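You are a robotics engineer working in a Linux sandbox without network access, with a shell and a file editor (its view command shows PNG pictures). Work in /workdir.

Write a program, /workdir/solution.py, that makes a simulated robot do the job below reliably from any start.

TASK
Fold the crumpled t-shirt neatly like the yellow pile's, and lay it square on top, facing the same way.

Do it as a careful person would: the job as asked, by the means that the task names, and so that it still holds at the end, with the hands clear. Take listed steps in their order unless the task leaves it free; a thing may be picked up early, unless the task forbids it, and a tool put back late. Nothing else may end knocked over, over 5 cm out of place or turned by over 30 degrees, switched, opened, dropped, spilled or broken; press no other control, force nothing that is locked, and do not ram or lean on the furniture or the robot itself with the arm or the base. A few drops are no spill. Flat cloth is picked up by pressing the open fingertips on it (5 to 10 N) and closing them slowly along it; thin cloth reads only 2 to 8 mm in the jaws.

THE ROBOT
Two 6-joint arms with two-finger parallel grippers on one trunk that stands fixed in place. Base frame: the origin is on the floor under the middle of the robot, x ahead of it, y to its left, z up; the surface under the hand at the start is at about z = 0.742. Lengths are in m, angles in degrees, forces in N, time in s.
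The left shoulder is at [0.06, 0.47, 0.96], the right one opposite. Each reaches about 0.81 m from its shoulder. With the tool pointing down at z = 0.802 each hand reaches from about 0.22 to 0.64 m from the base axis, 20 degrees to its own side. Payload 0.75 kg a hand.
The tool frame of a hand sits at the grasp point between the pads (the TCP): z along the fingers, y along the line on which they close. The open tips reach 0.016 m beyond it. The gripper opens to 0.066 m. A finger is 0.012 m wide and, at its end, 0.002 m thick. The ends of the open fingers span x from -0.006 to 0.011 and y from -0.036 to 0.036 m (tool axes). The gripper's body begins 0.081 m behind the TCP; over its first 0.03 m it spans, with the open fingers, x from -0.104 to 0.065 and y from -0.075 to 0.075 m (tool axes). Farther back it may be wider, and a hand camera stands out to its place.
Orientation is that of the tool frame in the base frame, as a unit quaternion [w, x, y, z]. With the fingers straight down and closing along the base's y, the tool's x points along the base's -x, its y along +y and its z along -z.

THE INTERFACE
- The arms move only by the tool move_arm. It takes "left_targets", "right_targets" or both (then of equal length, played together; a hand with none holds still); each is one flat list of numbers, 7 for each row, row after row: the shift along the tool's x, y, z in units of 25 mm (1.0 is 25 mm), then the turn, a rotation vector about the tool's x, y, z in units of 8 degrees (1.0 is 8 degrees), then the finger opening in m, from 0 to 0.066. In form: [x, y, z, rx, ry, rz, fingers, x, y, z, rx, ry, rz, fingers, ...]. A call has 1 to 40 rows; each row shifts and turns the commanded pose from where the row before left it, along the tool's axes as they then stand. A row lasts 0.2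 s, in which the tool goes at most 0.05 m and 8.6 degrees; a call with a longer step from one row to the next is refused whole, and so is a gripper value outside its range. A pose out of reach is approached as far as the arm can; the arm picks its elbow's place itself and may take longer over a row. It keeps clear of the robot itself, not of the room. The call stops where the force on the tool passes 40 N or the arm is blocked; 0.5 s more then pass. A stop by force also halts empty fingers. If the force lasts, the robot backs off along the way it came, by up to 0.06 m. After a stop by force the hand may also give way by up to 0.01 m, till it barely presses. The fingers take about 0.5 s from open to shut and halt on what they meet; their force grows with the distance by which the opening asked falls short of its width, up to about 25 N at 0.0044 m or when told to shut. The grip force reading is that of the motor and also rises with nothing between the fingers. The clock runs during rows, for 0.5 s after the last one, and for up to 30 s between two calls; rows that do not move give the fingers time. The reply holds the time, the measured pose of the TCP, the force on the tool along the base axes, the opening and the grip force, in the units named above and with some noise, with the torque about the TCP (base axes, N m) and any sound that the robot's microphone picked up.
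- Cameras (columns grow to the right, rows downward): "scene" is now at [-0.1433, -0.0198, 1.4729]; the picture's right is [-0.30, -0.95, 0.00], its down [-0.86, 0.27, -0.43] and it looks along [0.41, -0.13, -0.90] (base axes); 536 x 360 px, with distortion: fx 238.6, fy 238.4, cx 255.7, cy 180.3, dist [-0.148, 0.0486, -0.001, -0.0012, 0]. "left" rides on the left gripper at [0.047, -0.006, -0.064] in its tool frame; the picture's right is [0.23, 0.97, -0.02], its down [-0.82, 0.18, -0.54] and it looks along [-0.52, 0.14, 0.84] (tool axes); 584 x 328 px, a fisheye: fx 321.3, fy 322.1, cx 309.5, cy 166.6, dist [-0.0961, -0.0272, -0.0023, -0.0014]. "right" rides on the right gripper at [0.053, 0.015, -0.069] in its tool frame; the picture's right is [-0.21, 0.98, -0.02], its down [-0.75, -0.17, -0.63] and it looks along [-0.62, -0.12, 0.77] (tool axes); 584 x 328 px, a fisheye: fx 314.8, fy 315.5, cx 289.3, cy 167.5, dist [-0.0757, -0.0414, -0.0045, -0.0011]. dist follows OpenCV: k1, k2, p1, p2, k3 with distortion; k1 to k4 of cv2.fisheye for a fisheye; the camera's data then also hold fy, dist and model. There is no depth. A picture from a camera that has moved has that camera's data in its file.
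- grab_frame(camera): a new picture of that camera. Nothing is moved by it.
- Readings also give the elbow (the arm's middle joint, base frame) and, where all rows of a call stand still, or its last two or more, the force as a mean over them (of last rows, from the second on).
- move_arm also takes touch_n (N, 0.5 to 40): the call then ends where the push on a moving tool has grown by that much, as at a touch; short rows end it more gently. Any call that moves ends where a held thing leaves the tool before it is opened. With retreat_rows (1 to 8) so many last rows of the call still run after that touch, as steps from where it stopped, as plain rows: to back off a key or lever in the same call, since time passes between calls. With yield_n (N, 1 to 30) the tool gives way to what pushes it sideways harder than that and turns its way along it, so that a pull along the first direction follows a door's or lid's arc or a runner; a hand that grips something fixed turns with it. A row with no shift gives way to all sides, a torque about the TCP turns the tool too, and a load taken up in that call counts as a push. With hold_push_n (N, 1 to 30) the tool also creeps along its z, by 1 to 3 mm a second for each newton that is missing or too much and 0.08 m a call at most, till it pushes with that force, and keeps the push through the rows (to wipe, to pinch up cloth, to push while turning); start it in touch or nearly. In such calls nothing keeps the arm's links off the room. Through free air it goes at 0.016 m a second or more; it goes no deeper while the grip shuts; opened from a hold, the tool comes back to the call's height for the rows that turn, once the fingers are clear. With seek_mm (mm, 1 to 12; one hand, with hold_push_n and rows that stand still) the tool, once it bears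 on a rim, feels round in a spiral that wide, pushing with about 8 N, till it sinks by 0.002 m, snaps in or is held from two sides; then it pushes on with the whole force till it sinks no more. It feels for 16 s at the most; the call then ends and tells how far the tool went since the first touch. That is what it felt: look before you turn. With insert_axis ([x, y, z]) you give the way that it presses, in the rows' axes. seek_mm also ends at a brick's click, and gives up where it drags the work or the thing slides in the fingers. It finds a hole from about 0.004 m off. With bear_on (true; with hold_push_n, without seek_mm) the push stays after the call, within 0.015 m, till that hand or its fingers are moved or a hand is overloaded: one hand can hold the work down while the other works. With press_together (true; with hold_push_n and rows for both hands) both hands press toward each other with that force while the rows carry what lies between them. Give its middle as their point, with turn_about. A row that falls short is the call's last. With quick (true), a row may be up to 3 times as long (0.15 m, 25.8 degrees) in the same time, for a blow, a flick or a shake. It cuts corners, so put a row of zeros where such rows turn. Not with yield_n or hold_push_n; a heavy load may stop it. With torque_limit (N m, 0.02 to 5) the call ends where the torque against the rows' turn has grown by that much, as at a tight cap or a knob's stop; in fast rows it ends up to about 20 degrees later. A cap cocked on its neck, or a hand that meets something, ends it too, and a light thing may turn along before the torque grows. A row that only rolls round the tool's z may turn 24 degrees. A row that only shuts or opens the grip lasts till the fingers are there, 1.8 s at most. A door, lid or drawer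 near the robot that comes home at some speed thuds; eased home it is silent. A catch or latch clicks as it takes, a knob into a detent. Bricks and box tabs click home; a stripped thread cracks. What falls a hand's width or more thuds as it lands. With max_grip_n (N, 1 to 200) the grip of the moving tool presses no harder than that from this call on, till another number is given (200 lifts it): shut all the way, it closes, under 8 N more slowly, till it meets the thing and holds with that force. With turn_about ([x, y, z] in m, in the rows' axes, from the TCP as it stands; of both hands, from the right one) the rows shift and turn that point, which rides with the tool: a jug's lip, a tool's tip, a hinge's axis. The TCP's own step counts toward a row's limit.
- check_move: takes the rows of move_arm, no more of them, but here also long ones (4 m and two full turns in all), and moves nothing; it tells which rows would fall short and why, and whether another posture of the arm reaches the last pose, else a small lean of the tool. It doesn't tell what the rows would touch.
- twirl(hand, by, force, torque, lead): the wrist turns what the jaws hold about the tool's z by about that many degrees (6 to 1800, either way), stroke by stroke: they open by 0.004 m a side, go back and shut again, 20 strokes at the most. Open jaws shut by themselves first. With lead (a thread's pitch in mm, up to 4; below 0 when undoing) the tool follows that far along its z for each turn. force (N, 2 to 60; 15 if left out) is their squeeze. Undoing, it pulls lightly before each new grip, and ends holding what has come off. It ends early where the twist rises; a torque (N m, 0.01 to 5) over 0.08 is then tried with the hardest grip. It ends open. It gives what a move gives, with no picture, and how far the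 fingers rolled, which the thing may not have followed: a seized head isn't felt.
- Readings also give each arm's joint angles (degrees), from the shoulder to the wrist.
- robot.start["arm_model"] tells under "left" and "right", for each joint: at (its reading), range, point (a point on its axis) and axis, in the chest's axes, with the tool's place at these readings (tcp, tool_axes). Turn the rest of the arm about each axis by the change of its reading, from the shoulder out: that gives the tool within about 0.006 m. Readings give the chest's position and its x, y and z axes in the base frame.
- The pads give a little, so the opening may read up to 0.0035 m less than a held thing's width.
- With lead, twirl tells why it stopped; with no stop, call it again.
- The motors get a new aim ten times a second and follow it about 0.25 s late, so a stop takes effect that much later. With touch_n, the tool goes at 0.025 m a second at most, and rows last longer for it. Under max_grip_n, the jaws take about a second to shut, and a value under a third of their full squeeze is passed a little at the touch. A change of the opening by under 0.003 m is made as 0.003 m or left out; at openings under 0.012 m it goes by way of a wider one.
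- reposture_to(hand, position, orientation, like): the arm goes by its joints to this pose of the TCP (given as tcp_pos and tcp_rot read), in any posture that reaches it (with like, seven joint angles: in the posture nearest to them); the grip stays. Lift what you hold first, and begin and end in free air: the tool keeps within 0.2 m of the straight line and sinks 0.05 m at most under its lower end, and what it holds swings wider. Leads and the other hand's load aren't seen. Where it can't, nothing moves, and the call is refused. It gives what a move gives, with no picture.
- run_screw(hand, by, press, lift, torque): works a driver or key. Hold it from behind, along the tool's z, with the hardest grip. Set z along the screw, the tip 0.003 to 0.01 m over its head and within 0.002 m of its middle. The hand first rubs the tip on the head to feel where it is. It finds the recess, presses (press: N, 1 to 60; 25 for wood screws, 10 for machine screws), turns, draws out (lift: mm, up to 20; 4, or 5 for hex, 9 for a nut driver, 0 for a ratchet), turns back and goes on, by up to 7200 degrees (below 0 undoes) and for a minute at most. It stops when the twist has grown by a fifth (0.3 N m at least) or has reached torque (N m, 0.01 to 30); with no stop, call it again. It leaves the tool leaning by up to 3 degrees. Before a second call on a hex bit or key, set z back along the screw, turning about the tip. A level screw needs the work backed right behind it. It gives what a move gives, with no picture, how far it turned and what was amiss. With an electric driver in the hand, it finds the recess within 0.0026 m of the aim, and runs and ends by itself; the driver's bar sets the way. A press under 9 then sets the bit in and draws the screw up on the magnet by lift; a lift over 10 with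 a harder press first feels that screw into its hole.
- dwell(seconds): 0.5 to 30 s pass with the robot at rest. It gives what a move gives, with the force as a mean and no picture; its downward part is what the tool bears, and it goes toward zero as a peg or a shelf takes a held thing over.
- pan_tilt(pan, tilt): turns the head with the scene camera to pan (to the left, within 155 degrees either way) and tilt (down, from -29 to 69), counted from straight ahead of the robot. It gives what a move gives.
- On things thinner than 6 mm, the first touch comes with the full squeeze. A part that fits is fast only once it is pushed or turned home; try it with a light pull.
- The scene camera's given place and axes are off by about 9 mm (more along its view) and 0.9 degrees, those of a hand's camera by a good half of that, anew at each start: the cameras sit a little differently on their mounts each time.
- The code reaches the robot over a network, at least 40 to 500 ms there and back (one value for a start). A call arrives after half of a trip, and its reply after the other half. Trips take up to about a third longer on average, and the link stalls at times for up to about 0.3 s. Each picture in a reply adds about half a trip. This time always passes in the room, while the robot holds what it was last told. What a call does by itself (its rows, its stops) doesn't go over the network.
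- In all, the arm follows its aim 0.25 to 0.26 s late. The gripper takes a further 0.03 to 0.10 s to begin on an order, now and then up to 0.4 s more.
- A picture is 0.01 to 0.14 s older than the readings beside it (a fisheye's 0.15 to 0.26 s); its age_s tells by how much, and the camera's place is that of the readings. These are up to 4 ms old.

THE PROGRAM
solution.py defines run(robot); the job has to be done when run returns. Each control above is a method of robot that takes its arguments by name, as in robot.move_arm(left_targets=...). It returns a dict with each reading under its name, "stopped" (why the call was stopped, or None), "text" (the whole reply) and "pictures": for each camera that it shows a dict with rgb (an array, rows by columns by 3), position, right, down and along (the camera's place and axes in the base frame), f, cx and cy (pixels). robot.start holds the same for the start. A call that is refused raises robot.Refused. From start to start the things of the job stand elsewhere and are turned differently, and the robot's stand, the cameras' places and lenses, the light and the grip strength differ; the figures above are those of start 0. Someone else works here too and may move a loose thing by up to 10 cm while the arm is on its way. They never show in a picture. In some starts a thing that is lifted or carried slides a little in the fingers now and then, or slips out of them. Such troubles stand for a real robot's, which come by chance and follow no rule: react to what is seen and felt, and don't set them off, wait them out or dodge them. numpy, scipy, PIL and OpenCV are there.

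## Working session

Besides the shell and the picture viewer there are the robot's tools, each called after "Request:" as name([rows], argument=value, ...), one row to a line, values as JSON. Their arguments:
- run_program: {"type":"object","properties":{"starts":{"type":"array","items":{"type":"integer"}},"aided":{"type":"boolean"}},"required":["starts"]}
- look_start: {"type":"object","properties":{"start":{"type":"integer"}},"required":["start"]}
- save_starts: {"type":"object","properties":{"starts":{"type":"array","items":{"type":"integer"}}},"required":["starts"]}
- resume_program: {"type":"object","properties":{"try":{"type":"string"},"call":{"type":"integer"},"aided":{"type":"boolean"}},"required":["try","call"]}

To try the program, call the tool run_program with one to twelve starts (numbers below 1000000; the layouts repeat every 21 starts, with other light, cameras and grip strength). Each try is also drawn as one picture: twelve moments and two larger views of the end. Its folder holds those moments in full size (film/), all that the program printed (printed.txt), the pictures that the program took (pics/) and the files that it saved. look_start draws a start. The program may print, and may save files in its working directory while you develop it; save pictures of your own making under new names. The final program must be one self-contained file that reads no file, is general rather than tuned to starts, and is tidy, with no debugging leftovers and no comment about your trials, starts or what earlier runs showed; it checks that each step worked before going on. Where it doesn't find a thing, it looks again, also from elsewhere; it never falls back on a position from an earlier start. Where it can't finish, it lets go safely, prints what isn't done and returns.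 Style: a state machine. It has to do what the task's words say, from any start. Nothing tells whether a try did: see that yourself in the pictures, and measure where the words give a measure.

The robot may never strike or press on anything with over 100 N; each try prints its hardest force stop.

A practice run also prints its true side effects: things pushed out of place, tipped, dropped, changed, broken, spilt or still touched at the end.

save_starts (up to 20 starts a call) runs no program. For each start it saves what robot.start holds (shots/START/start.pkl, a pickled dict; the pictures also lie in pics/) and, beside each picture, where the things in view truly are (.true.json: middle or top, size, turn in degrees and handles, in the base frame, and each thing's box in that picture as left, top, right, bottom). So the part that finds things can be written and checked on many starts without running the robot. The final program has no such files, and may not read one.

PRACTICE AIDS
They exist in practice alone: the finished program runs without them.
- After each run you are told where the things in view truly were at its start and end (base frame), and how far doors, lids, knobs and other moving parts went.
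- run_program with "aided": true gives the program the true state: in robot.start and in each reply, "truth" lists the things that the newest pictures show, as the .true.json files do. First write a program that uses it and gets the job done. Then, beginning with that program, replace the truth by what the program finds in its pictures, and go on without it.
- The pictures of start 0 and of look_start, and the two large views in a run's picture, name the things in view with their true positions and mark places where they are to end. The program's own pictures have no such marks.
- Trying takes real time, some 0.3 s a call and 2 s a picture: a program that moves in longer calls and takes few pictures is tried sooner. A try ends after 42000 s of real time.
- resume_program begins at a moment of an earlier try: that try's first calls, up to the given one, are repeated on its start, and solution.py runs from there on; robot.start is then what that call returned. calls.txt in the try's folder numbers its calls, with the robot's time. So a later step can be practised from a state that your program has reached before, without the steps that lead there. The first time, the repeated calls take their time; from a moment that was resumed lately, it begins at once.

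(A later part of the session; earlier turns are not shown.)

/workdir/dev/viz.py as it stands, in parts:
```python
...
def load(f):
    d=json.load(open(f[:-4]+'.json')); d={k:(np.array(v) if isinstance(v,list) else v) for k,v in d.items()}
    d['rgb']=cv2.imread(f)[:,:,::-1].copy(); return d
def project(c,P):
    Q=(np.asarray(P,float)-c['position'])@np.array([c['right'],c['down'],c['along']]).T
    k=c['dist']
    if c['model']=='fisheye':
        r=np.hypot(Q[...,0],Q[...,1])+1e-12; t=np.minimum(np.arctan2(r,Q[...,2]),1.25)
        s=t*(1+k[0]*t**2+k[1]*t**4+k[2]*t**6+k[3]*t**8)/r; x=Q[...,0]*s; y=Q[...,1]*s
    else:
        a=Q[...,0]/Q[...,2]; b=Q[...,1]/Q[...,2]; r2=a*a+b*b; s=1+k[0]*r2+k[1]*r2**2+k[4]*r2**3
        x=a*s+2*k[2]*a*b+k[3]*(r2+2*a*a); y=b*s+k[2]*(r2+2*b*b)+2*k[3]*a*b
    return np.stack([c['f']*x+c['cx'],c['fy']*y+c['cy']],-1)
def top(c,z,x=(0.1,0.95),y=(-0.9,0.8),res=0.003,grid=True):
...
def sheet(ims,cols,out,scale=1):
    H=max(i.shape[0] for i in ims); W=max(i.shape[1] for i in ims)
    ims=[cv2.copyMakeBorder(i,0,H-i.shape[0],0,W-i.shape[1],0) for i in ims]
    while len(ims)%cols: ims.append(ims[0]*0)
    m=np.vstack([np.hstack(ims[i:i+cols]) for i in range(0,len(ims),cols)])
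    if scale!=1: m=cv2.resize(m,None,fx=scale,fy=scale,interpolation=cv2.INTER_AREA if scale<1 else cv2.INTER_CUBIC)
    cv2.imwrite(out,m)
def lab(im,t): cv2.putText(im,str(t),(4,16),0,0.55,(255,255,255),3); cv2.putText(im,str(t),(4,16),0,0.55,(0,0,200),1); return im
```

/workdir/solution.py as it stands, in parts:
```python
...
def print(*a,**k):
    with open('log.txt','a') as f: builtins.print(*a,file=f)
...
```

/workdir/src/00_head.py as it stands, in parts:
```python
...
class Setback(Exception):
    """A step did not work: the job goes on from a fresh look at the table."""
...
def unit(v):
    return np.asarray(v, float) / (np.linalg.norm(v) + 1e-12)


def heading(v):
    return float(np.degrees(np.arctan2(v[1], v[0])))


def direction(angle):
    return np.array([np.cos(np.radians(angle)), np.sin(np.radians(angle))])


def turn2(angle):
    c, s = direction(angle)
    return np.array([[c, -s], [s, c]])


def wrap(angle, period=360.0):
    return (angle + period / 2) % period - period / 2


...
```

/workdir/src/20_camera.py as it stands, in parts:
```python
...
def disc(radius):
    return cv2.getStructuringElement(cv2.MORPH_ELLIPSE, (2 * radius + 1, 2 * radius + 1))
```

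View /workdir/m1.png

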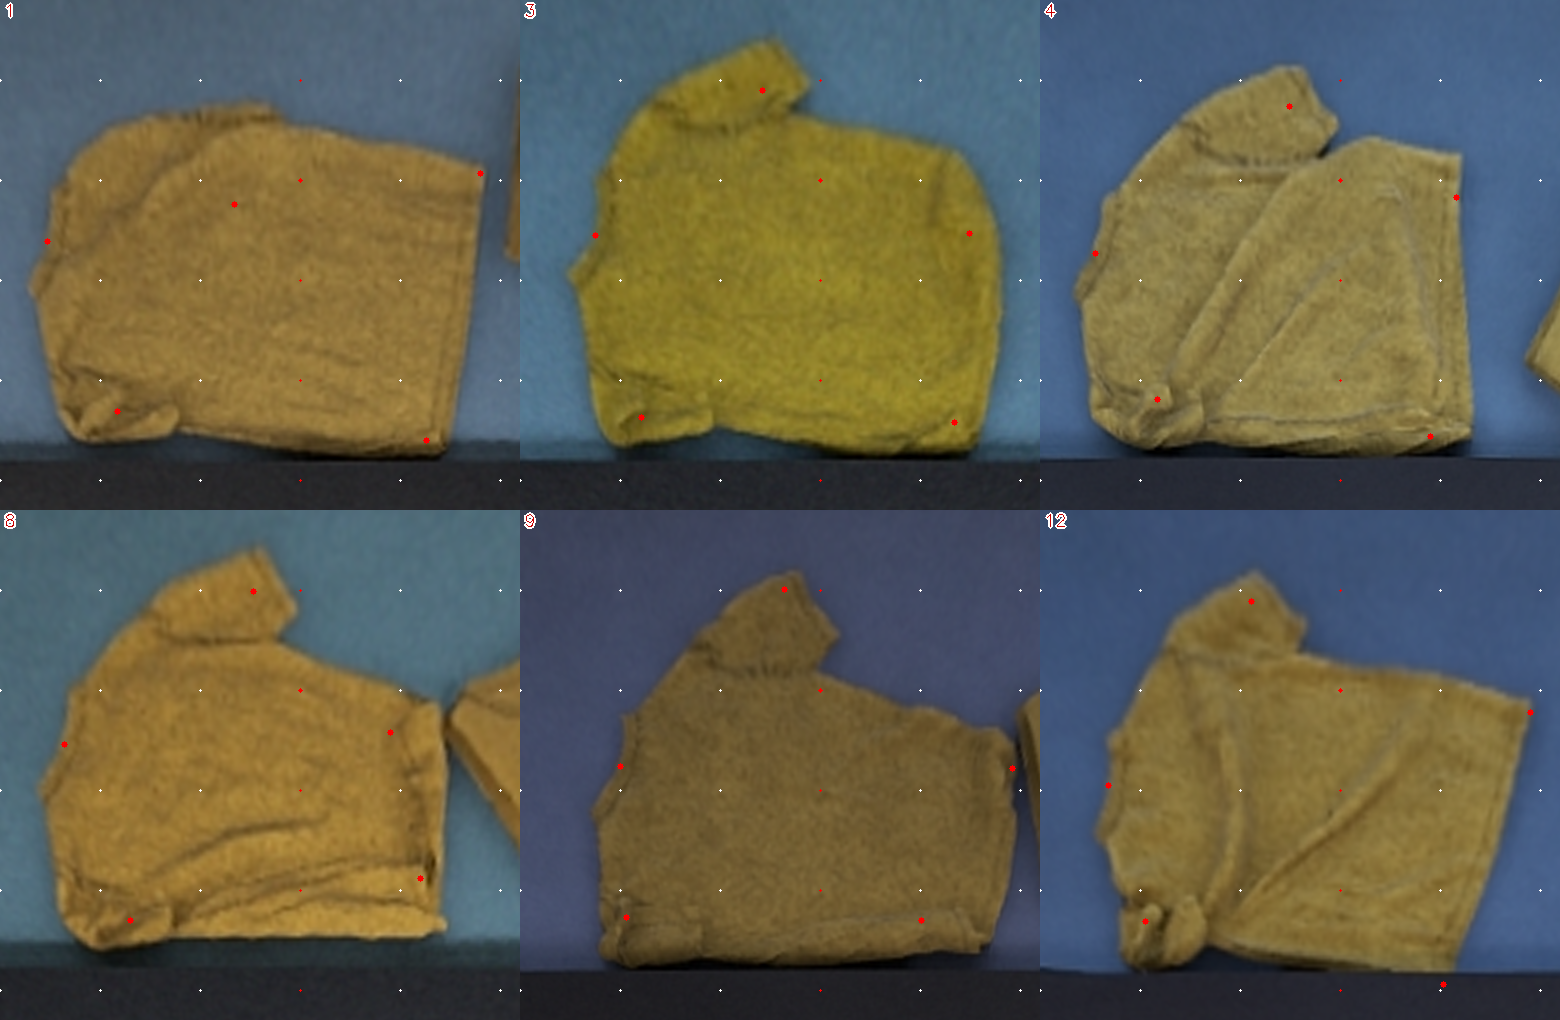

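View /workdir/m2.png

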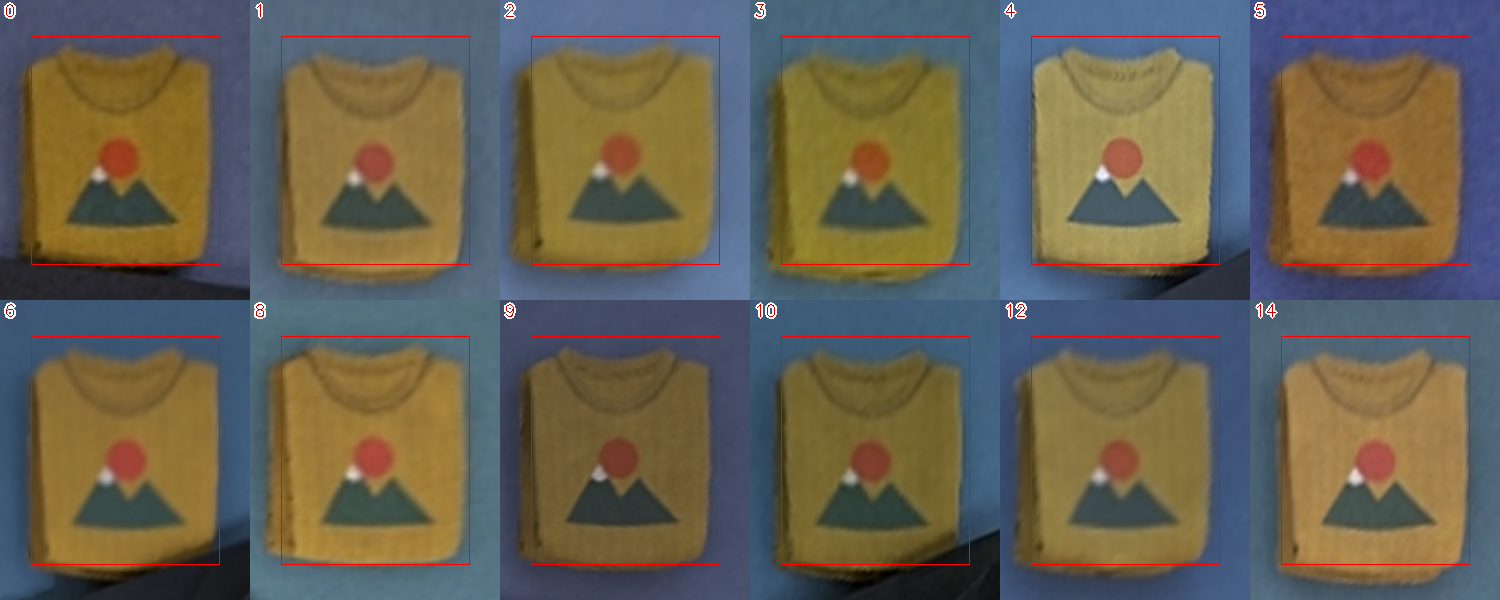

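```bash
cd /workdir
cat > src/10_arms.py <<'EOF'
# ---------------------------------------------------------------- arms

SHOULDER = {LEFT: np.array([0.06, 0.47, 0.96]), RIGHT: np.array([0.06, -0.47, 0.96])}
UPPER_ARM, FOREARM, WRIST_TO_TCP, TIP = 0.3058, 0.30, 0.20, 0.016
LOWEST_UPPER_ARM = np.radians(11)
TIP_IN_TOOL = np.array([0.002, 0.0, TIP])
STAND_EDGE = 0.245      # the fingertips stay ahead of this x when low, clear of the robot's stand
MAX_PITCH = 44          # leaning farther, the hand's body would touch the table
SHUT, WIDE = 0.0, 0.066


def waypoint(xy, z, yaw, pitch, opening):
    """Fingertip place, the heading square to the closing line, the fingers' lean toward it, the opening."""
    return np.array([xy[0], xy[1], z, yaw, pitch, opening], float)


def changed(point, xy=None, z=None, yaw=None, pitch=None, opening=None):
    old = (point[:2], *point[2:])
    return waypoint(*(o if n is None else n for o, n in zip(old, (xy, z, yaw, pitch, opening))))


def bearing(hand, xy):
    return heading(np.asarray(xy[:2]) - SHOULDER[hand][:2])


def leaning(toward, angles):
    axis = at(direction(toward - 90), 0)
    return Rotation.from_rotvec(np.multiply.outer(np.radians(angles), axis)).as_matrix()


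def tool_axes(yaw, pitch):
    c, s = direction(yaw)
    return leaning(yaw, pitch) @ np.array([[-c, -s, 0], [-s, c, 0], [0, 0, -1]])


def spare_reach(hand, tip, rot):
    wrist = tip - (WRIST_TO_TCP + TIP) * rot[..., 2] - SHOULDER[hand]
    out, up = np.hypot(wrist[..., 0], wrist[..., 1]), wrist[..., 2]
    rise = np.maximum(np.arctan2(up, out), LOWEST_UPPER_ARM)
    beyond_elbow = np.hypot(out - UPPER_ARM * np.cos(rise), up - UPPER_ARM * np.sin(rise))
    return FOREARM - beyond_elbow - 0.014


def tool_pose(hand, point):
    """TCP place and axes for a waypoint; the hand leans outward as far as its reach calls for."""
    tip, rot = point[:3], tool_axes(point[3], point[4])
    if spare_reach(hand, tip, rot) < 0:
        angles = np.arange(0.0, 130.0, 2.0)
        spare = spare_reach(hand, tip, leaning(bearing(hand, tip), angles) @ rot)
        best = int(spare.argmax()) + 1
        rot = leaning(bearing(hand, tip), np.interp(0, np.maximum.accumulate(spare[:best]), angles[:best])) @ rot
    return tip - rot @ TIP_IN_TOOL, rot


def stance(hand, tip, yaw=None, pitch=0.0):
    """The yaw and pitch nearest to those wished that set both fingertips down at a place, or None."""
    out = bearing(hand, tip)
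    wish = out if yaw is None else yaw
    if tip[0] < STAND_EDGE:
        return None
    options = []
    pitches = np.arange(-MAX_PITCH, MAX_PITCH + 1.0, 2.0)
    for y in wish + np.arange(-90.0, 91.0, 5.0):
        fits = pitches[spare_reach(hand, tip, tool_axes(y, pitches)) >= 0]
        if len(fits) and abs(y - out) < 160:
            p = fits[np.abs(fits - pitch).argmin()]
            options.append(((y - wish) ** 2 + 3 * (p - pitch) ** 2, y, p))
    return min(options)[1:] if options else None


class Arms:
    """Moves the hands along waypoints given in the base frame."""

    def __init__(self, robot):
        self.robot, self.reading = robot, robot.start
        self.offset = {hand: np.zeros(2) for hand in HANDS}
        self.sent = {hand: self.read_pose(hand) for hand in HANDS}
        self.goal = {}
        for hand in HANDS:
            tip = self.tip(hand)
            self.goal[hand] = waypoint(tip, tip[2], heading(self.sent[hand][1][:, 1]) - 90, 0, min(self.width(hand), WIDE))

    def read_pose(self, hand):
        w, x, y, z = self.reading[hand + "_tcp_rot"]
        return np.array(self.reading[hand + "_tcp_pos"]), Rotation.from_quat([x, y, z, w]).as_matrix()

    def tip(self, hand):
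        pos, rot = self.read_pose(hand)
        return pos + rot @ TIP_IN_TOOL + at(self.offset[hand], 0)

    def width(self, hand):
        return self.reading[hand + "_gripper_width"]

    def force(self, hand):
        return np.array(self.reading[hand + "_ft_force"])

    def holds(self, hand):
        return self.goal[hand][5] == SHUT and 0.0007 < self.width(hand) < 0.03

    def move(self, paths, speed=0.22, smooth=False, **options):
        """Plays the hands' paths together. Returns whether they were followed to the end."""
        spin = 22.0 if options.get("quick") else 7.5
        paths = {hand: np.array([self.goal[hand], *path]) for hand, path in paths.items()}
        count = len(next(iter(paths.values())))
        pieces = [slice(0, count)] if smooth else [slice(i, i + 2) for i in range(count - 1)]
        steps = []
        for piece in pieces:
            steps += self.sampled({hand: path[piece] for hand, path in paths.items()}, 0.2 * speed, spin)
        return self.play(steps, **options)

    @staticmethod
    def sampled(paths, stride, spin):
        """One waypoint a row for each hand, evenly paced."""
        def along(path, t):
            i = min(int(t), len(path) - 2)
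            return changed(path[i] + (t - i) * (path[i + 1] - path[i]), opening=path[i + 1][5])

        last = len(next(iter(paths.values()))) - 1
        fine = np.linspace(0, last, max(4 * last, 24) + 1)
        cost = np.full(len(fine) - 1, 1e-6)
        for hand, path in paths.items():
            places, axes = zip(*(tool_pose(hand, along(path, t)) for t in fine))
            rots = Rotation.from_matrix(np.array(axes))
            cost = np.maximum(cost, np.linalg.norm(np.diff(places, axis=0), axis=1) / stride)
            cost = np.maximum(cost, np.degrees((rots[:-1].inv() * rots[1:]).magnitude()) / spin)
        total = np.r_[0, np.cumsum(cost)]
        times = np.interp(np.linspace(0, total[-1], int(np.ceil(total[-1])) + 1)[1:], total, fine)
        return [{hand: along(path, t) for hand, path in paths.items()} for t in times]

    def play(self, steps, **options):
        """Sends one row for each step, or more where a step is too long for one."""
        scale = 3 if options.get("quick") else 1
        hands = list(steps[0])
        rows = {hand: [] for hand in hands}
        for step in steps:
            moves = {}
            for hand in hands:
                pos, rot = tool_pose(hand, step[hand])
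                moves[hand] = (pos - at(self.offset[hand], 0) - self.sent[hand][0],
                               Rotation.from_matrix(self.sent[hand][1].T @ rot).as_rotvec(degrees=True))
            parts = int(max(max(np.linalg.norm(s) / 0.049, np.linalg.norm(t) / 8.4) for s, t in moves.values()) / scale) + 1
            for hand, (shift, turn) in moves.items():
                for _ in range(parts):
                    pos, rot = self.sent[hand]
                    rows[hand].append([*(rot.T @ shift / parts / 0.025), *(turn / parts / 8), step[hand][5]])
                    self.sent[hand] = pos + shift / parts, rot @ Rotation.from_rotvec(turn / parts, degrees=True).as_matrix()
                self.goal[hand] = step[hand]
        for first in range(0, len(rows[hands[0]]), 40):
            targets = {hand + "_targets": np.ravel(rows[hand][first:first + 40]).tolist() for hand in hands}
            try:
                self.reading = self.robot.move_arm(**targets, **options)
            except self.robot.Refused as refusal:
                self.resume_from_readings(hands)
                raise Setback(f"a move was refused ({refusal})") from None
            astray = [hand for hand in hands if self.reading["stopped"] or f"{hand} hand out of reach" in self.reading["text"]]
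            if astray:
                self.resume_from_readings(hands)
                return False
        return True

    def resume_from_readings(self, hands):
        for hand in hands:
            self.sent[hand] = self.read_pose(hand)
            tip = self.tip(hand)
            self.goal[hand] = changed(self.goal[hand], xy=tip, z=tip[2])


EOF
cat > src/30_cloth.py <<'EOF'
# ---------------------------------------------------------------- the table from above

CELL = 0.0025
GRID = np.stack(np.meshgrid(np.arange(0.12, 1.0, CELL), np.arange(-0.82, 0.72, CELL), indexing="ij"), -1)


def cells_to_xy(cells):
    """Base-frame places of OpenCV (column, row) points of a top view."""
    return GRID[0, 0] + np.reshape(cells, (-1, 2))[:, ::-1] * CELL


def filled(polygon):
    cells = np.round((np.asarray(polygon) - GRID[0, 0])[:, ::-1] / CELL).astype(np.int32)
    return cv2.fillPoly(np.zeros(GRID.shape[:2], np.uint8), [cells], 1) > 0


def grown(mask, cells):
    change = cv2.dilate if cells > 0 else cv2.erode
    return change(mask.astype(np.uint8), disc(abs(cells))) > 0


def blobs(mask, least_area):
    """Connected parts, the largest first."""
    labels, count = ndimage.label(mask)
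    sizes = np.bincount(labels.ravel(), minlength=count + 1)[1:] * CELL ** 2
    return [labels == i + 1 for i in np.argsort(-sizes) if sizes[i] >= least_area]


def outline_of(mask):
    contours, _ = cv2.findContours(mask.astype(np.uint8), cv2.RETR_EXTERNAL, cv2.CHAIN_APPROX_NONE)
    return cells_to_xy(max(contours, key=len))


def hull_of(points):
    return cv2.convexHull(np.asarray(points, np.float32))[:, 0].astype(float)


def area_of(mask):
    return mask.sum() * CELL ** 2


class TopView:
    """A scene picture redrawn on a level plane, sorted by colour."""

    def __init__(self, cam, z):
        self.cam, self.z = cam, z
        uv = project(cam, np.dstack([GRID, np.full(GRID.shape[:2], z)])).astype(np.float32)
        self.rgb = cv2.GaussianBlur(cv2.remap(cam["rgb"].astype(np.float32), uv[..., 0], uv[..., 1], cv2.INTER_LINEAR), (0, 0), 0.7)
        r, g, b = np.moveaxis(self.rgb / (self.rgb.sum(2, keepdims=True) + 15), 2, 0)
        mats = blobs(grown(grown((b - r > 0.06) & (self.rgb[..., 2] > 0.7 * np.percentile(self.rgb[..., 2], 60)), -2), 2), 0.03)
        if not mats:
            raise Setback("the table is not in view")
        mat = np.any(mats, axis=0)
        self.table = filled(hull_of(GRID[mat]))
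        self.red = (r - g > 0.14) & (r - g > 1.6 * (g - b))
        self.yellow = (r - b > 0.09) & (g - b > 0.055) & ~self.red & grown(self.table, 4)
        self.dark = (self.rgb[..., 2] < 0.64 * np.median(self.rgb[mat][:, 2])) & (r - b < 0.09)

    def cloth(self, leave_out=None):
        """Pieces of yellow cloth with their prints, the largest first."""
        yellow = self.yellow if leave_out is None else self.yellow & ~leave_out
        pieces = []
        for blob in blobs(grown(grown(yellow, -2), 2), 0.006):
            inside = filled(hull_of(outline_of(blob)))
            printed = grown(grown((self.red | self.dark) & inside, -2), 3) & inside
            piece = ndimage.binary_fill_holes(blob | printed | (yellow & grown(blob, 2)))
            pieces.append(blobs(piece, 0)[0])
        return pieces

    def suns(self, within):
        return [GRID[blob].mean(0) for blob in blobs(self.red & within, 0.0003)]

    def seen_at(self, points, z):
        """Where points of height z appear in this view."""
        eye = self.cam["position"]
        return eye[:2] + (np.asarray(points) - eye[:2]) * (eye[2] - self.z) / (eye[2] - z)


# ---------------------------------------------------------------- the pile

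# A folded shirt's top in its own frame (toward the collar, to its left), up to scale.
FOLDED_SIZE = np.array([0.220, 0.182])
FOLDED_HALF = [(0.092, 0.0), (0.106, 0.052), (0.096, 0.064), (0.088, 0.089), (-0.10, 0.089), (-0.11, 0.075)]
FOLDED_OUTLINE = np.array(FOLDED_HALF + [(u, -v) for u, v in FOLDED_HALF[:0:-1]])
PRINT_SUN = np.array([-0.004, 0.0])
PRINT_HILLS = np.array([(-0.069, 0.056), (-0.024, 0.028), (-0.024, 0.014), (-0.043, -0.003), (-0.022, -0.02), (-0.069, -0.059)])


def resampled(polygon, spacing):
    closed = np.vstack([polygon, polygon[:1]])
    return np.vstack([np.linspace(a, b, int(np.linalg.norm(b - a) / spacing) + 1, endpoint=False)
                      for a, b in zip(closed, closed[1:])])


def depth_map(mask):
    """A function that tells how far inside the mask points lie (negative: outside)."""
    inner, outer = (cv2.distanceTransform(m.astype(np.uint8), cv2.DIST_L2, 5) for m in (mask, ~mask))
    depth = np.where(mask, inner - 0.5, 0.5 - outer).astype(float) * CELL
    return lambda points: ndimage.map_coordinates(depth, ((np.atleast_2d(points) - GRID[0, 0]) / CELL).T, order=1, mode="nearest")


class Pile:
    def __init__(self, centre, facing, scale, top):
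        self.centre, self.facing, self.scale, self.top = np.asarray(centre), facing, scale, top

    def place(self, points):
        return self.centre + self.scale * np.asarray(points) @ turn2(self.facing).T

    def cover(self, view, table_z):
        """The part of a view that the pile takes up."""
        rim = self.place(FOLDED_OUTLINE)
        return grown(filled(hull_of(np.vstack([view.seen_at(rim, self.top), view.seen_at(rim, table_z)]))), 5)


def find_pile(view):
    """The folded shirt whose print and outline show in a view of its top's plane, or None."""
    pieces = view.cloth()
    if not pieces:
        return None
    cloth = np.any(pieces, axis=0)
    in_cloth = depth_map(cloth)
    rim, ridge = resampled(FOLDED_OUTLINE, 0.01), resampled(PRINT_HILLS, 0.008)
    outward = np.array([unit(v) for v in np.roll(rim, -1, 0) - np.roll(rim, 1, 0)]) @ turn2(-90).T
    found = []
    for sun in view.suns(cloth):
        hills = blobs(view.dark & grown(cloth, -3) & (np.linalg.norm(GRID - sun, axis=2) < 0.1), 0.0015)
        if not hills:
            continue
        facing = heading(sun - GRID[hills[0]].mean(0))
        in_hills = depth_map(hills[0])
        skyline = outward @ turn2(facing).T @ unit(sun - view.cam["position"][:2]) > 0.15

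        def misses(x):
            pile = Pile(x[:2], np.degrees(x[2]), x[3], view.z)
            depth = in_cloth(pile.place(rim))
            return np.r_[np.where(skyline, depth, np.minimum(depth, 0)), in_hills(pile.place(ridge)),
                         4 * (pile.place(PRINT_SUN) - sun)]

        fit = least_squares(misses, [*sun, np.radians(facing), 1.0], loss="cauchy", f_scale=0.003, x_scale=[1, 1, 10, 10])
        misfit = np.minimum(np.abs(fit.fun), 0.01).mean()
        if misfit < 0.003 and 0.85 < fit.x[3] < 1.15:
            found.append((misfit, Pile(fit.x[:2], float(np.degrees(fit.x[2])), fit.x[3], view.z)))
    return min(found, key=lambda f: f[0])[1] if found else None


# ---------------------------------------------------------------- the loose shirt

# A flat t-shirt in its own frame (from the hem to the collar, to its side), up to scale and shear.
SHIRT_LENGTH = 0.41
HEM, ARMPIT, CUFF, SHOULDER_SEAM = (0.0, 0.145), (0.215, 0.145), (0.255, 0.225), (0.365, 0.135)
SHIRT_HALF = [HEM, ARMPIT, (0.205, 0.18), CUFF, (0.32, 0.18), SHOULDER_SEAM, (0.395, 0.065), (SHIRT_LENGTH, 0.052)]
SHIRT_OUTLINE = resampled(np.array(SHIRT_HALF + [(0.398, 0.0)] + [(u, -v) for u, v in SHIRT_HALF[::-1]]), 0.025)
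SHIRT_MIDDLE, SHIRT_SUN, SHIRT_AREA = np.array([0.205, 0.0]), np.array([0.299, 0.0]), 0.128
RAYS = np.array([direction(a) for a in np.arange(0, 360, 4)])


def radii(starts, ends):
    """How far each ray from the origin goes until it has crossed the last of these segments."""
    edge = ends - starts
    cross = np.outer(RAYS[:, 0], edge[:, 1]) - np.outer(RAYS[:, 1], edge[:, 0]) + 1e-12
    reach = (starts[:, 0] * edge[:, 1] - starts[:, 1] * edge[:, 0]) / cross
    share = (np.outer(RAYS[:, 1], starts[:, 0]) - np.outer(RAYS[:, 0], starts[:, 1])) / cross
    return np.where((share >= -1e-6) & (share <= 1 + 1e-6), reach, 0).max(1)


def past_crease(points, crease):
    return (np.asarray(points) - SHIRT_MIDDLE) @ direction(np.degrees(crease[0])) - crease[1]


def creased(points, crease):
    """Shirt points about its middle, with all that lies past a crease (angle, distance) turned over."""
    over = np.maximum(past_crease(points, crease), 0)
    return np.asarray(points) - SHIRT_MIDDLE - 2 * np.multiply.outer(over, direction(np.degrees(crease[0])))


def creased_edges(crease):
    """The segments that bound a shirt with one crease."""
    past = past_crease(SHIRT_OUTLINE, crease)
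    cuts = np.flatnonzero(past * np.roll(past, -1) < 0)
    share = (past[cuts] / (past[cuts] - np.roll(past, -1)[cuts]))[:, None]
    on_crease = SHIRT_OUTLINE[cuts] * (1 - share) + np.roll(SHIRT_OUTLINE, -1, 0)[cuts] * share
    loop, chord = creased(np.insert(SHIRT_OUTLINE, cuts + 1, on_crease, axis=0), crease), on_crease - SHIRT_MIDDLE
    return np.vstack([loop, chord]), np.vstack([np.roll(loop, -1, 0), np.roll(chord, -1, 0)])


def profile_centre(starts, ends):
    centre = starts.mean(0)
    for _ in range(3):
        r = radii(starts - centre, ends - centre)
        centre = centre + 2 / 3 * (r ** 3) @ RAYS / (r ** 2).sum()
    return centre


def crease_library():
    creases = [(0.0, 1.0)] + [(a, d) for a in np.radians(np.arange(0, 360, 10)) for d in np.arange(0.008, 0.21, 0.016)]
    library = []
    for crease in creases:
        starts, ends = creased_edges(crease)
        centre = profile_centre(starts, ends)
        library.append((crease, centre, radii(starts - centre, ends - centre)))
    return library


class Lie:
    """One reading of how the shirt lies: its place, turn, stretch and shear, and one crease."""

    def __init__(self, x):
        self.x, self.crease, self.cost = x, x[6:8], 0.0
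        self.axes = turn2(np.degrees(x[2])) @ np.array([[1 + x[3], x[5]], [x[5], 1 + x[4]]])

    def place(self, points):
        return self.x[:2] + creased(points, self.crease) @ self.axes.T

    def clearance(self, point):
        """How far a point of the shirt lies from the layer across the crease (negative: overlapped)."""
        twin = np.asarray(point) - 2 * past_crease(point, self.crease) * direction(np.degrees(self.crease[0]))
        return -cv2.pointPolygonTest(SHIRT_OUTLINE.astype(np.float32), tuple(float(v) for v in twin), True)


def read_lies(outline, sun, library):
    """Readings of the shirt's outline (and of its print's sun, if seen), the best first."""
    rim = outline[::3]
    centre = profile_centre(rim, np.roll(rim, -1, 0))
    seen = radii(rim - centre, np.roll(rim, -1, 0) - centre)
    profiles = np.array([profile for _, _, profile in library])
    suns = np.array([creased(SHIRT_SUN, crease) - middle for crease, middle, _ in library])
    shrink = np.clip(seen.mean() / profiles.mean(1), 0.92, 1.02)[:, None]
    step = 360 / len(RAYS)
    rough = np.array([np.abs(np.roll(seen, -k) - shrink * profiles).mean(1) for k in range(len(RAYS))])
    if sun is not None:
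        rough += 0.08 * np.array([np.linalg.norm(centre + suns @ turn2(k * step).T - sun, axis=1) for k in range(len(RAYS))])

    def misses(x):
        lie = Lie(x)
        starts, ends = (x[:2] - centre + p @ lie.axes.T for p in creased_edges(lie.crease))
        print_miss = np.zeros(2) if sun is None else (lie.place(SHIRT_SUN) - sun) / 0.008
        return np.r_[(radii(starts, ends) - seen) / 0.006, np.tile(print_miss, 3), np.tile((x[3:6] + [0.01, 0.02, 0]) / 0.045, 4)]

    def guess(turn, entry):
        crease, middle, _ = library[entry]
        return Lie(np.array([*(centre - turn2(turn * step) @ middle), np.radians(turn * step), -0.02, -0.02, 0, *crease]))

    marks = np.array([HEM, CUFF, np.multiply(HEM, [1, -1]), np.multiply(CUFF, [1, -1])])
    guesses = [guess(int(rough[:, 0].argmin()), 0)]
    for index in np.argsort(rough, axis=None)[:600]:
        new = guess(*np.unravel_index(index, rough.shape))
        if len(guesses) < 14 and all(np.abs(new.place(marks) - old.place(marks)).max() > 0.07 for old in guesses):
            guesses.append(new)
    lies = []
    for first in guesses:
        fit = least_squares(misses, first.x, loss="soft_l1", x_scale=[1, 1, 5, 5, 5, 5, 8, 1], max_nfev=20, ftol=1e-3)
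        lies.append(Lie(fit.x))
        lies[-1].cost = fit.cost
    return sorted(lies, key=lambda lie: lie.cost)


EOF
cat > dev/env.py <<'EOF'
import sys,pickle,time; sys.path.insert(0,'/workdir/dev')
from viz import *
for _f in sorted(glob.glob('/workdir/src/*.py')): exec(compile(open(_f).read(),_f,'exec'))
np.set_printoptions(precision=3,suppress=True,linewidth=200)
class Canvas:
    def __init__(s,cam,z,x=(0.17,0.77),y=(-0.3,0.45),res=0.0025): s.x,s.y,s.res=x,y,res; s.im=top(cam,z,x,y,res)
    def px(s,p): p=np.atleast_2d(p); return np.round(np.stack([(s.y[1]-p[:,1])/s.res,(s.x[1]-p[:,0])/s.res],1)).astype(np.int32)
    def line(s,p,c,closed=True): cv2.polylines(s.im,[s.px(p)],closed,c,1,cv2.LINE_AA)
    def dot(s,p,c,r=3):
        for q in s.px(p): cv2.circle(s.im,tuple(int(v) for v in q),r,c,-1)
    def truth(s,t):
        s.dot(np.array(t['own_corners'][:2]),(255,0,0)); s.dot(np.array(t['own_corners'][2:]),(0,255,0)); s.dot(np.array(t['neck']),(255,0,255))
EOF
cat > dev/t6.py <<'EOF'
from env import *
cams=pickle.load(open('dev/cams005.pkl','rb')); t0=time.time(); lib=crease_library(); print(time.time()-t0); ims=[]
for s,(cam,zt) in cams.items():
    log=[l for l in pickle.load(open(f'runs/005_start{s}/log.pkl','rb')) if l[0]=='scene']
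    f=sorted(glob.glob(f'runs/005_start{s}/pics/*_scene.png'))[1:]
    t0=time.time(); p=find_pile(TopView({**cam,'rgb':load(f[0])['rgb']},zt+0.04)); t1=time.time()
    t=max([a for a in log[0][2] if 'folded' in a['name']],key=lambda a:a['centre'][2])
    c={**cam,'rgb':load(f[-1])['rgb']}; v=TopView(c,zt+0.005); m=v.cloth(p.cover(v,zt))[0]; su=v.suns(m)
    L=read_lies(outline_of(m),su[0] if su else None,lib)
    print(s,(p.centre-t['centre'][:2])*1000,round(p.facing-90-t['yaw'],1),round(p.scale,3),'area',round(area_of(m),3),[round(l.cost) for l in L[:5]],round(t1-t0,2),round(time.time()-t1,2))
    cv=Canvas(c,v.z); cv.line(outline_of(m),(255,255,255)); cv.line(L[0].place(SHIRT_OUTLINE),(0,0,255)); cv.truth([a for a in log[-1][2] if 'souv' in a['name']][0]); ims.append(lab(cv.im,f'{s} {L[0].cost:.0f}'))
sheet(ims,4,'m1.png')
EOF
PYTHONPATH=dev python3 dev/t6.py
```

```text
Traceback (most recent call last):
  File "/workdir/dev/t6.py", line 1, in <module>
    from env import *
  File "/workdir/dev/env.py", line 2, in <module>
    from viz import *
  File "/workdir/dev/viz.py", line 1, in <module>
    import json,cv2,numpy as np,glob,os,sys
ModuleNotFoundError: No module named 'cv2'
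```

View /workdir/m1.png

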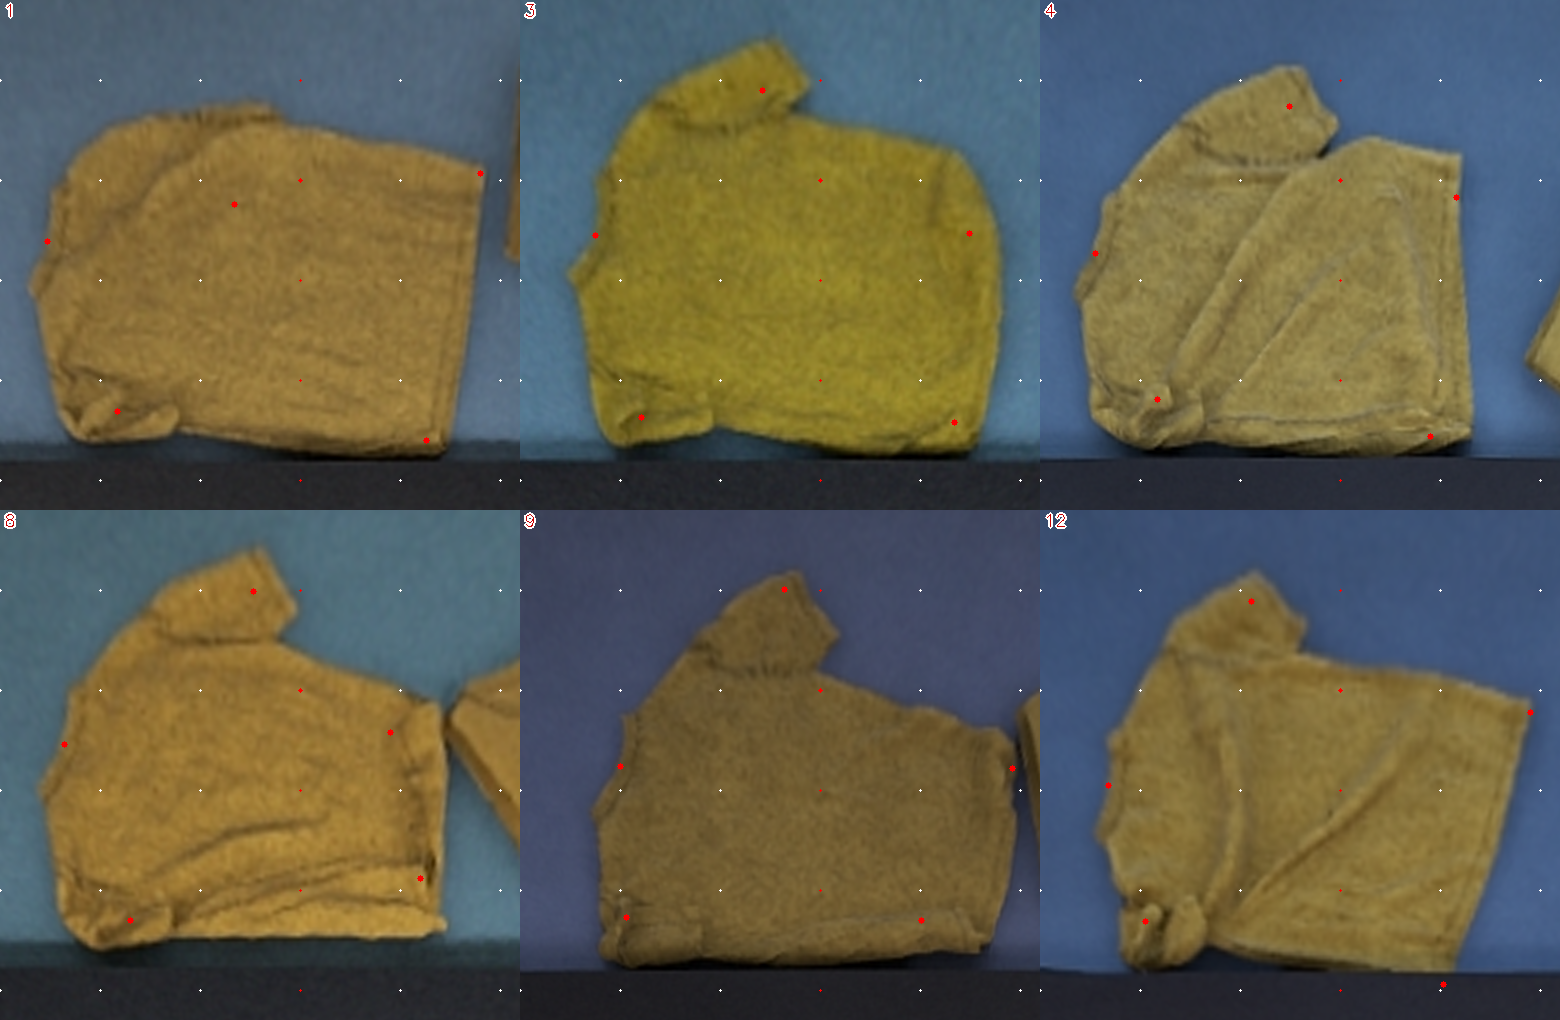

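```bash
cd /workdir && rm m1.png; python3 dev/t6.py
```

```text
0.3787100315093994
0 [-3.487  5.632] -0.3 1.008 area 0.054 [84, 85, 86, 86, 88] 0.2 0.89
1 [-7.709  1.326] -0.1 0.973 area 0.134 [81, 81, 81, 83, 83] 0.16 0.74
2 [-0.628  4.164] 0.7 0.991 area 0.048 [106, 106, 106, 120, 121] 0.15 1.13Traceback (most recent call last):
  File "/workdir/dev/t6.py", line 8, in <module>
    c={**cam,'rgb':load(f[-1])['rgb']}; v=TopView(c,zt+0.005); m=v.cloth(p.cover(v,zt))[0]; su=v.suns(m)
                                                                         ^^^^^^^
AttributeError: 'NoneType' object has no attribute 'cover'
```

View /workdir/m1.png

```text
The path /workdir/m1.png does not exist. Please provide a valid path.
```

```bash
cd /workdir && cat > dev/t7.py <<'EOF'
from env import *
cams=pickle.load(open('dev/cams005.pkl','rb'))
for s,(cam,zt) in cams.items():
    log=[l for l in pickle.load(open(f'runs/005_start{s}/log.pkl','rb')) if l[0]=='scene']
    f=sorted(glob.glob(f'runs/005_start{s}/pics/*_scene.png'))[1:]; rgb=cv2.blur(load(f[0])['rgb'],(3,3))
    t=max([a for a in log[0][2] if 'folded' in a['name']],key=lambda a:a['centre'][2]); p=Pile(np.array(t['centre'][:2])+[-.004,.003],t['yaw']+90,1,zt+.04)
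    def col(xy,z): u=np.round(project(cam,at(xy,z))).astype(int); return rgb[u[1],u[0]].astype(float)
    Y,S,H=[col(p.place(q),p.top) for q in [(0.02,-0.055),PRINT_SUN,(-0.055,0.01)]]; T=col((0.5,0.3),zt)
    print(s,Y,S,H,T,col((0.1,0),0.83),col((0.24,0.25),zt),col((0.85,-0.5),zt),round(S[0]/S[1]/Y[0]*Y[1],2),round(H[2]/T[2],2))
EOF
python3 dev/t7.py; python3 - <<'EOF'
s=open('src/30_cloth.py').read()
s=s.replace("""        self.red = (r - g > 0.14) & (r - g > 1.6 * (g - b))
        self.yellow = (r - b > 0.09) & (g - b > 0.055) & ~self.red & grown(self.table, 4)
""","""        warm = (r - b > 0.09) & (g - b > 0.055) & grown(self.table, 4)
        if not warm.any():
            raise Setback("no shirt is in view")
        self.red = (r > 1.35 * np.median(r[warm] / g[warm]) * g) & (r - b > 0.09)
        self.yellow = warm & ~self.red
""")
open('src/30_cloth.py','w').write(s)
EOF
python3 dev/t6.py
```

```text
0 [142. 109.  36.] [159.  61.  30.] [52. 67. 64.] [ 72.  79. 106.] [41. 40. 44.] [65. 71. 97.] [65. 70. 89.] 2.0 0.6
1 [146. 118.  63.] [154.  75.  60.] [61. 74. 68.] [ 89. 110. 129.] [42. 43. 46.] [62. 76. 88.] [ 82. 101. 119.] 1.66 0.53
2 [141. 121.  52.] [149.  75.  46.] [62. 74. 69.] [ 85. 105. 139.] [41. 42. 44.] [ 77.  97. 130.] [ 77.  95. 121.] 1.7 0.5
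3 [132. 117.  43.] [144.  74.  28.] [57. 72. 70.] [ 77. 109. 134.] [40. 44. 49.] [ 59.  86. 104.] [ 72. 100. 119.] 1.72 0.52
4 [163. 150.  91.] [173.  99.  75.] [ 73.  93. 104.] [ 74. 104. 142.] [46. 50. 63.] [ 64.  92. 129.] [ 63.  86. 118.] 1.61 0.73
5 [142. 102.  49.] [160.  62.  52.] [56. 68. 71.] [ 73.  83. 136.] [43. 41. 51.] [ 56.  64. 108.] [ 58.  66. 103.] 1.85 0.52
6 [148. 117.  53.] [161.  66.  56.] [56. 76. 73.] [ 57.  84. 112.] [40. 42. 49.] [ 52.  77. 104.] [ 54.  77. 101.] 1.93 0.65
8 [157. 123.  57.] [172.  74.  63.] [62. 82. 74.] [ 77. 106. 120.] [41. 42. 47.] [43. 57. 61.] [ 78. 104. 118.] 1.82 0.62
9 [111.  92.  51.] [115.  59.  42.] [49. 57. 55.] [ 65.  73. 100.] [33. 32. 37.] [60. 67. 92.] [58. 62. 83.] 1.62 0.55
10 [115.  99.  46.] [127.  62.  46.] [47. 65. 58.] [ 59.  88. 117.] [34. 38. 41.] [48. 73. 99.] [ 55.  81. 104.] 1.76 0.5
12 [133. 114.  61.] [145.  76.  56.] [60. 73. 77.] [ 65.  87. 125.] [39. 40. 49.] [ 60.  82. 120.] [53. 67. 90.] 1.64 0.62
14 [164. 130.  76.] [171.  83.  76.] [70. 85. 79.] [ 77. 100. 117.] [42. 43. 47.] [ 74.  98. 117.] [ 73.  91. 104.] 1.63 0.68
0.3538188934326172
0 [-3.205  5.19 ] -0.4 1.006 area 0.054 [84, 85, 86, 86, 88] 0.21 0.88
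1 [-7.733  0.933] -0.1 0.971 area 0.134 [81, 81, 81, 83, 83] 0.16 0.75
2 [-0.275  3.514] 0.8 0.99 area 0.048 [106, 106, 106, 119, 121] 0.15 1.11
3 [-6.815  3.586] 0.3 0.976 area 0.137 [53, 53, 54, 89, 105] 0.15 0.63Traceback (most recent call last):
  File "/workdir/dev/t6.py", line 8, in <module>
    c={**cam,'rgb':load(f[-1])['rgb']}; v=TopView(c,zt+0.005); m=v.cloth(p.cover(v,zt))[0]; su=v.suns(m)
                                                                         ^^^^^^^
AttributeError: 'NoneType' object has no attribute 'cover'
```

View /workdir/m1.png

```text
The path /workdir/m1.png does not exist. Please provide a valid path.
```

```bash
cd /workdir && python3 - <<'EOF'
s=open('src/30_cloth.py').read()
s=s.replace("""        self.dark = (self.rgb[..., 2] < 0.64 * np.median(self.rgb[mat][:, 2])) & (r - b < 0.09)
""","""        dim = self.rgb[..., 0] < 0.72 * np.median(self.rgb[warm][:, 0])
        self.dark = dim & ~warm & ~self.red & (b - g < np.median((b - g)[mat]) - 0.035)
""")
open('src/30_cloth.py','w').write(s)
EOF
python3 dev/t6.py
```

```text
0.3849761486053467
0 [-3.216  5.174] -0.4 1.006 area 0.054 [84, 85, 86, 86, 88] 0.15 0.91
1 [-7.775  0.989] -0.1 0.972 area 0.132 [90, 90, 90, 90, 90] 0.15 0.74
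2 [-0.356  3.509] 0.8 0.99 area 0.048 [102, 104, 104, 105, 115] 0.14 1.06
3 [-6.941  3.655] 0.3 0.977 area 0.135 [63, 63, 63, 63, 99] 0.14 0.62
4 [-1.864  4.676] -0.1 0.969 area 0.118 [81, 81, 81, 82, 82] 0.14 0.74
5 [-6.65   4.268] 0.2 0.971 area 0.049 [125, 125, 126, 126, 126] 0.14 1.12
6 [-5.397 -0.4  ] 0.1 0.996 area 0.095 [45, 45, 45, 45, 45] 0.15 0.84
8 [-2.124 -1.041] -0.5 0.998 area 0.119 [47, 47, 47, 47, 47] 0.15 0.72
9 [-4.301  4.973] 0.3 0.985 area 0.117 [46, 46, 46, 46, 46] 0.16 0.77
10 [-4.465  6.875] -0.5 0.979 area 0.061 [161, 171, 173, 173, 173] 0.15 1.04
12 [-5.984  5.083] 0.5 0.974 area 0.12 [65, 65, 65, 65, 71] 0.15 0.83
14 [-6.379  0.327] -0.2 0.99 area 0.059 [75, 76, 80, 85, 85] 0.15 0.96
```

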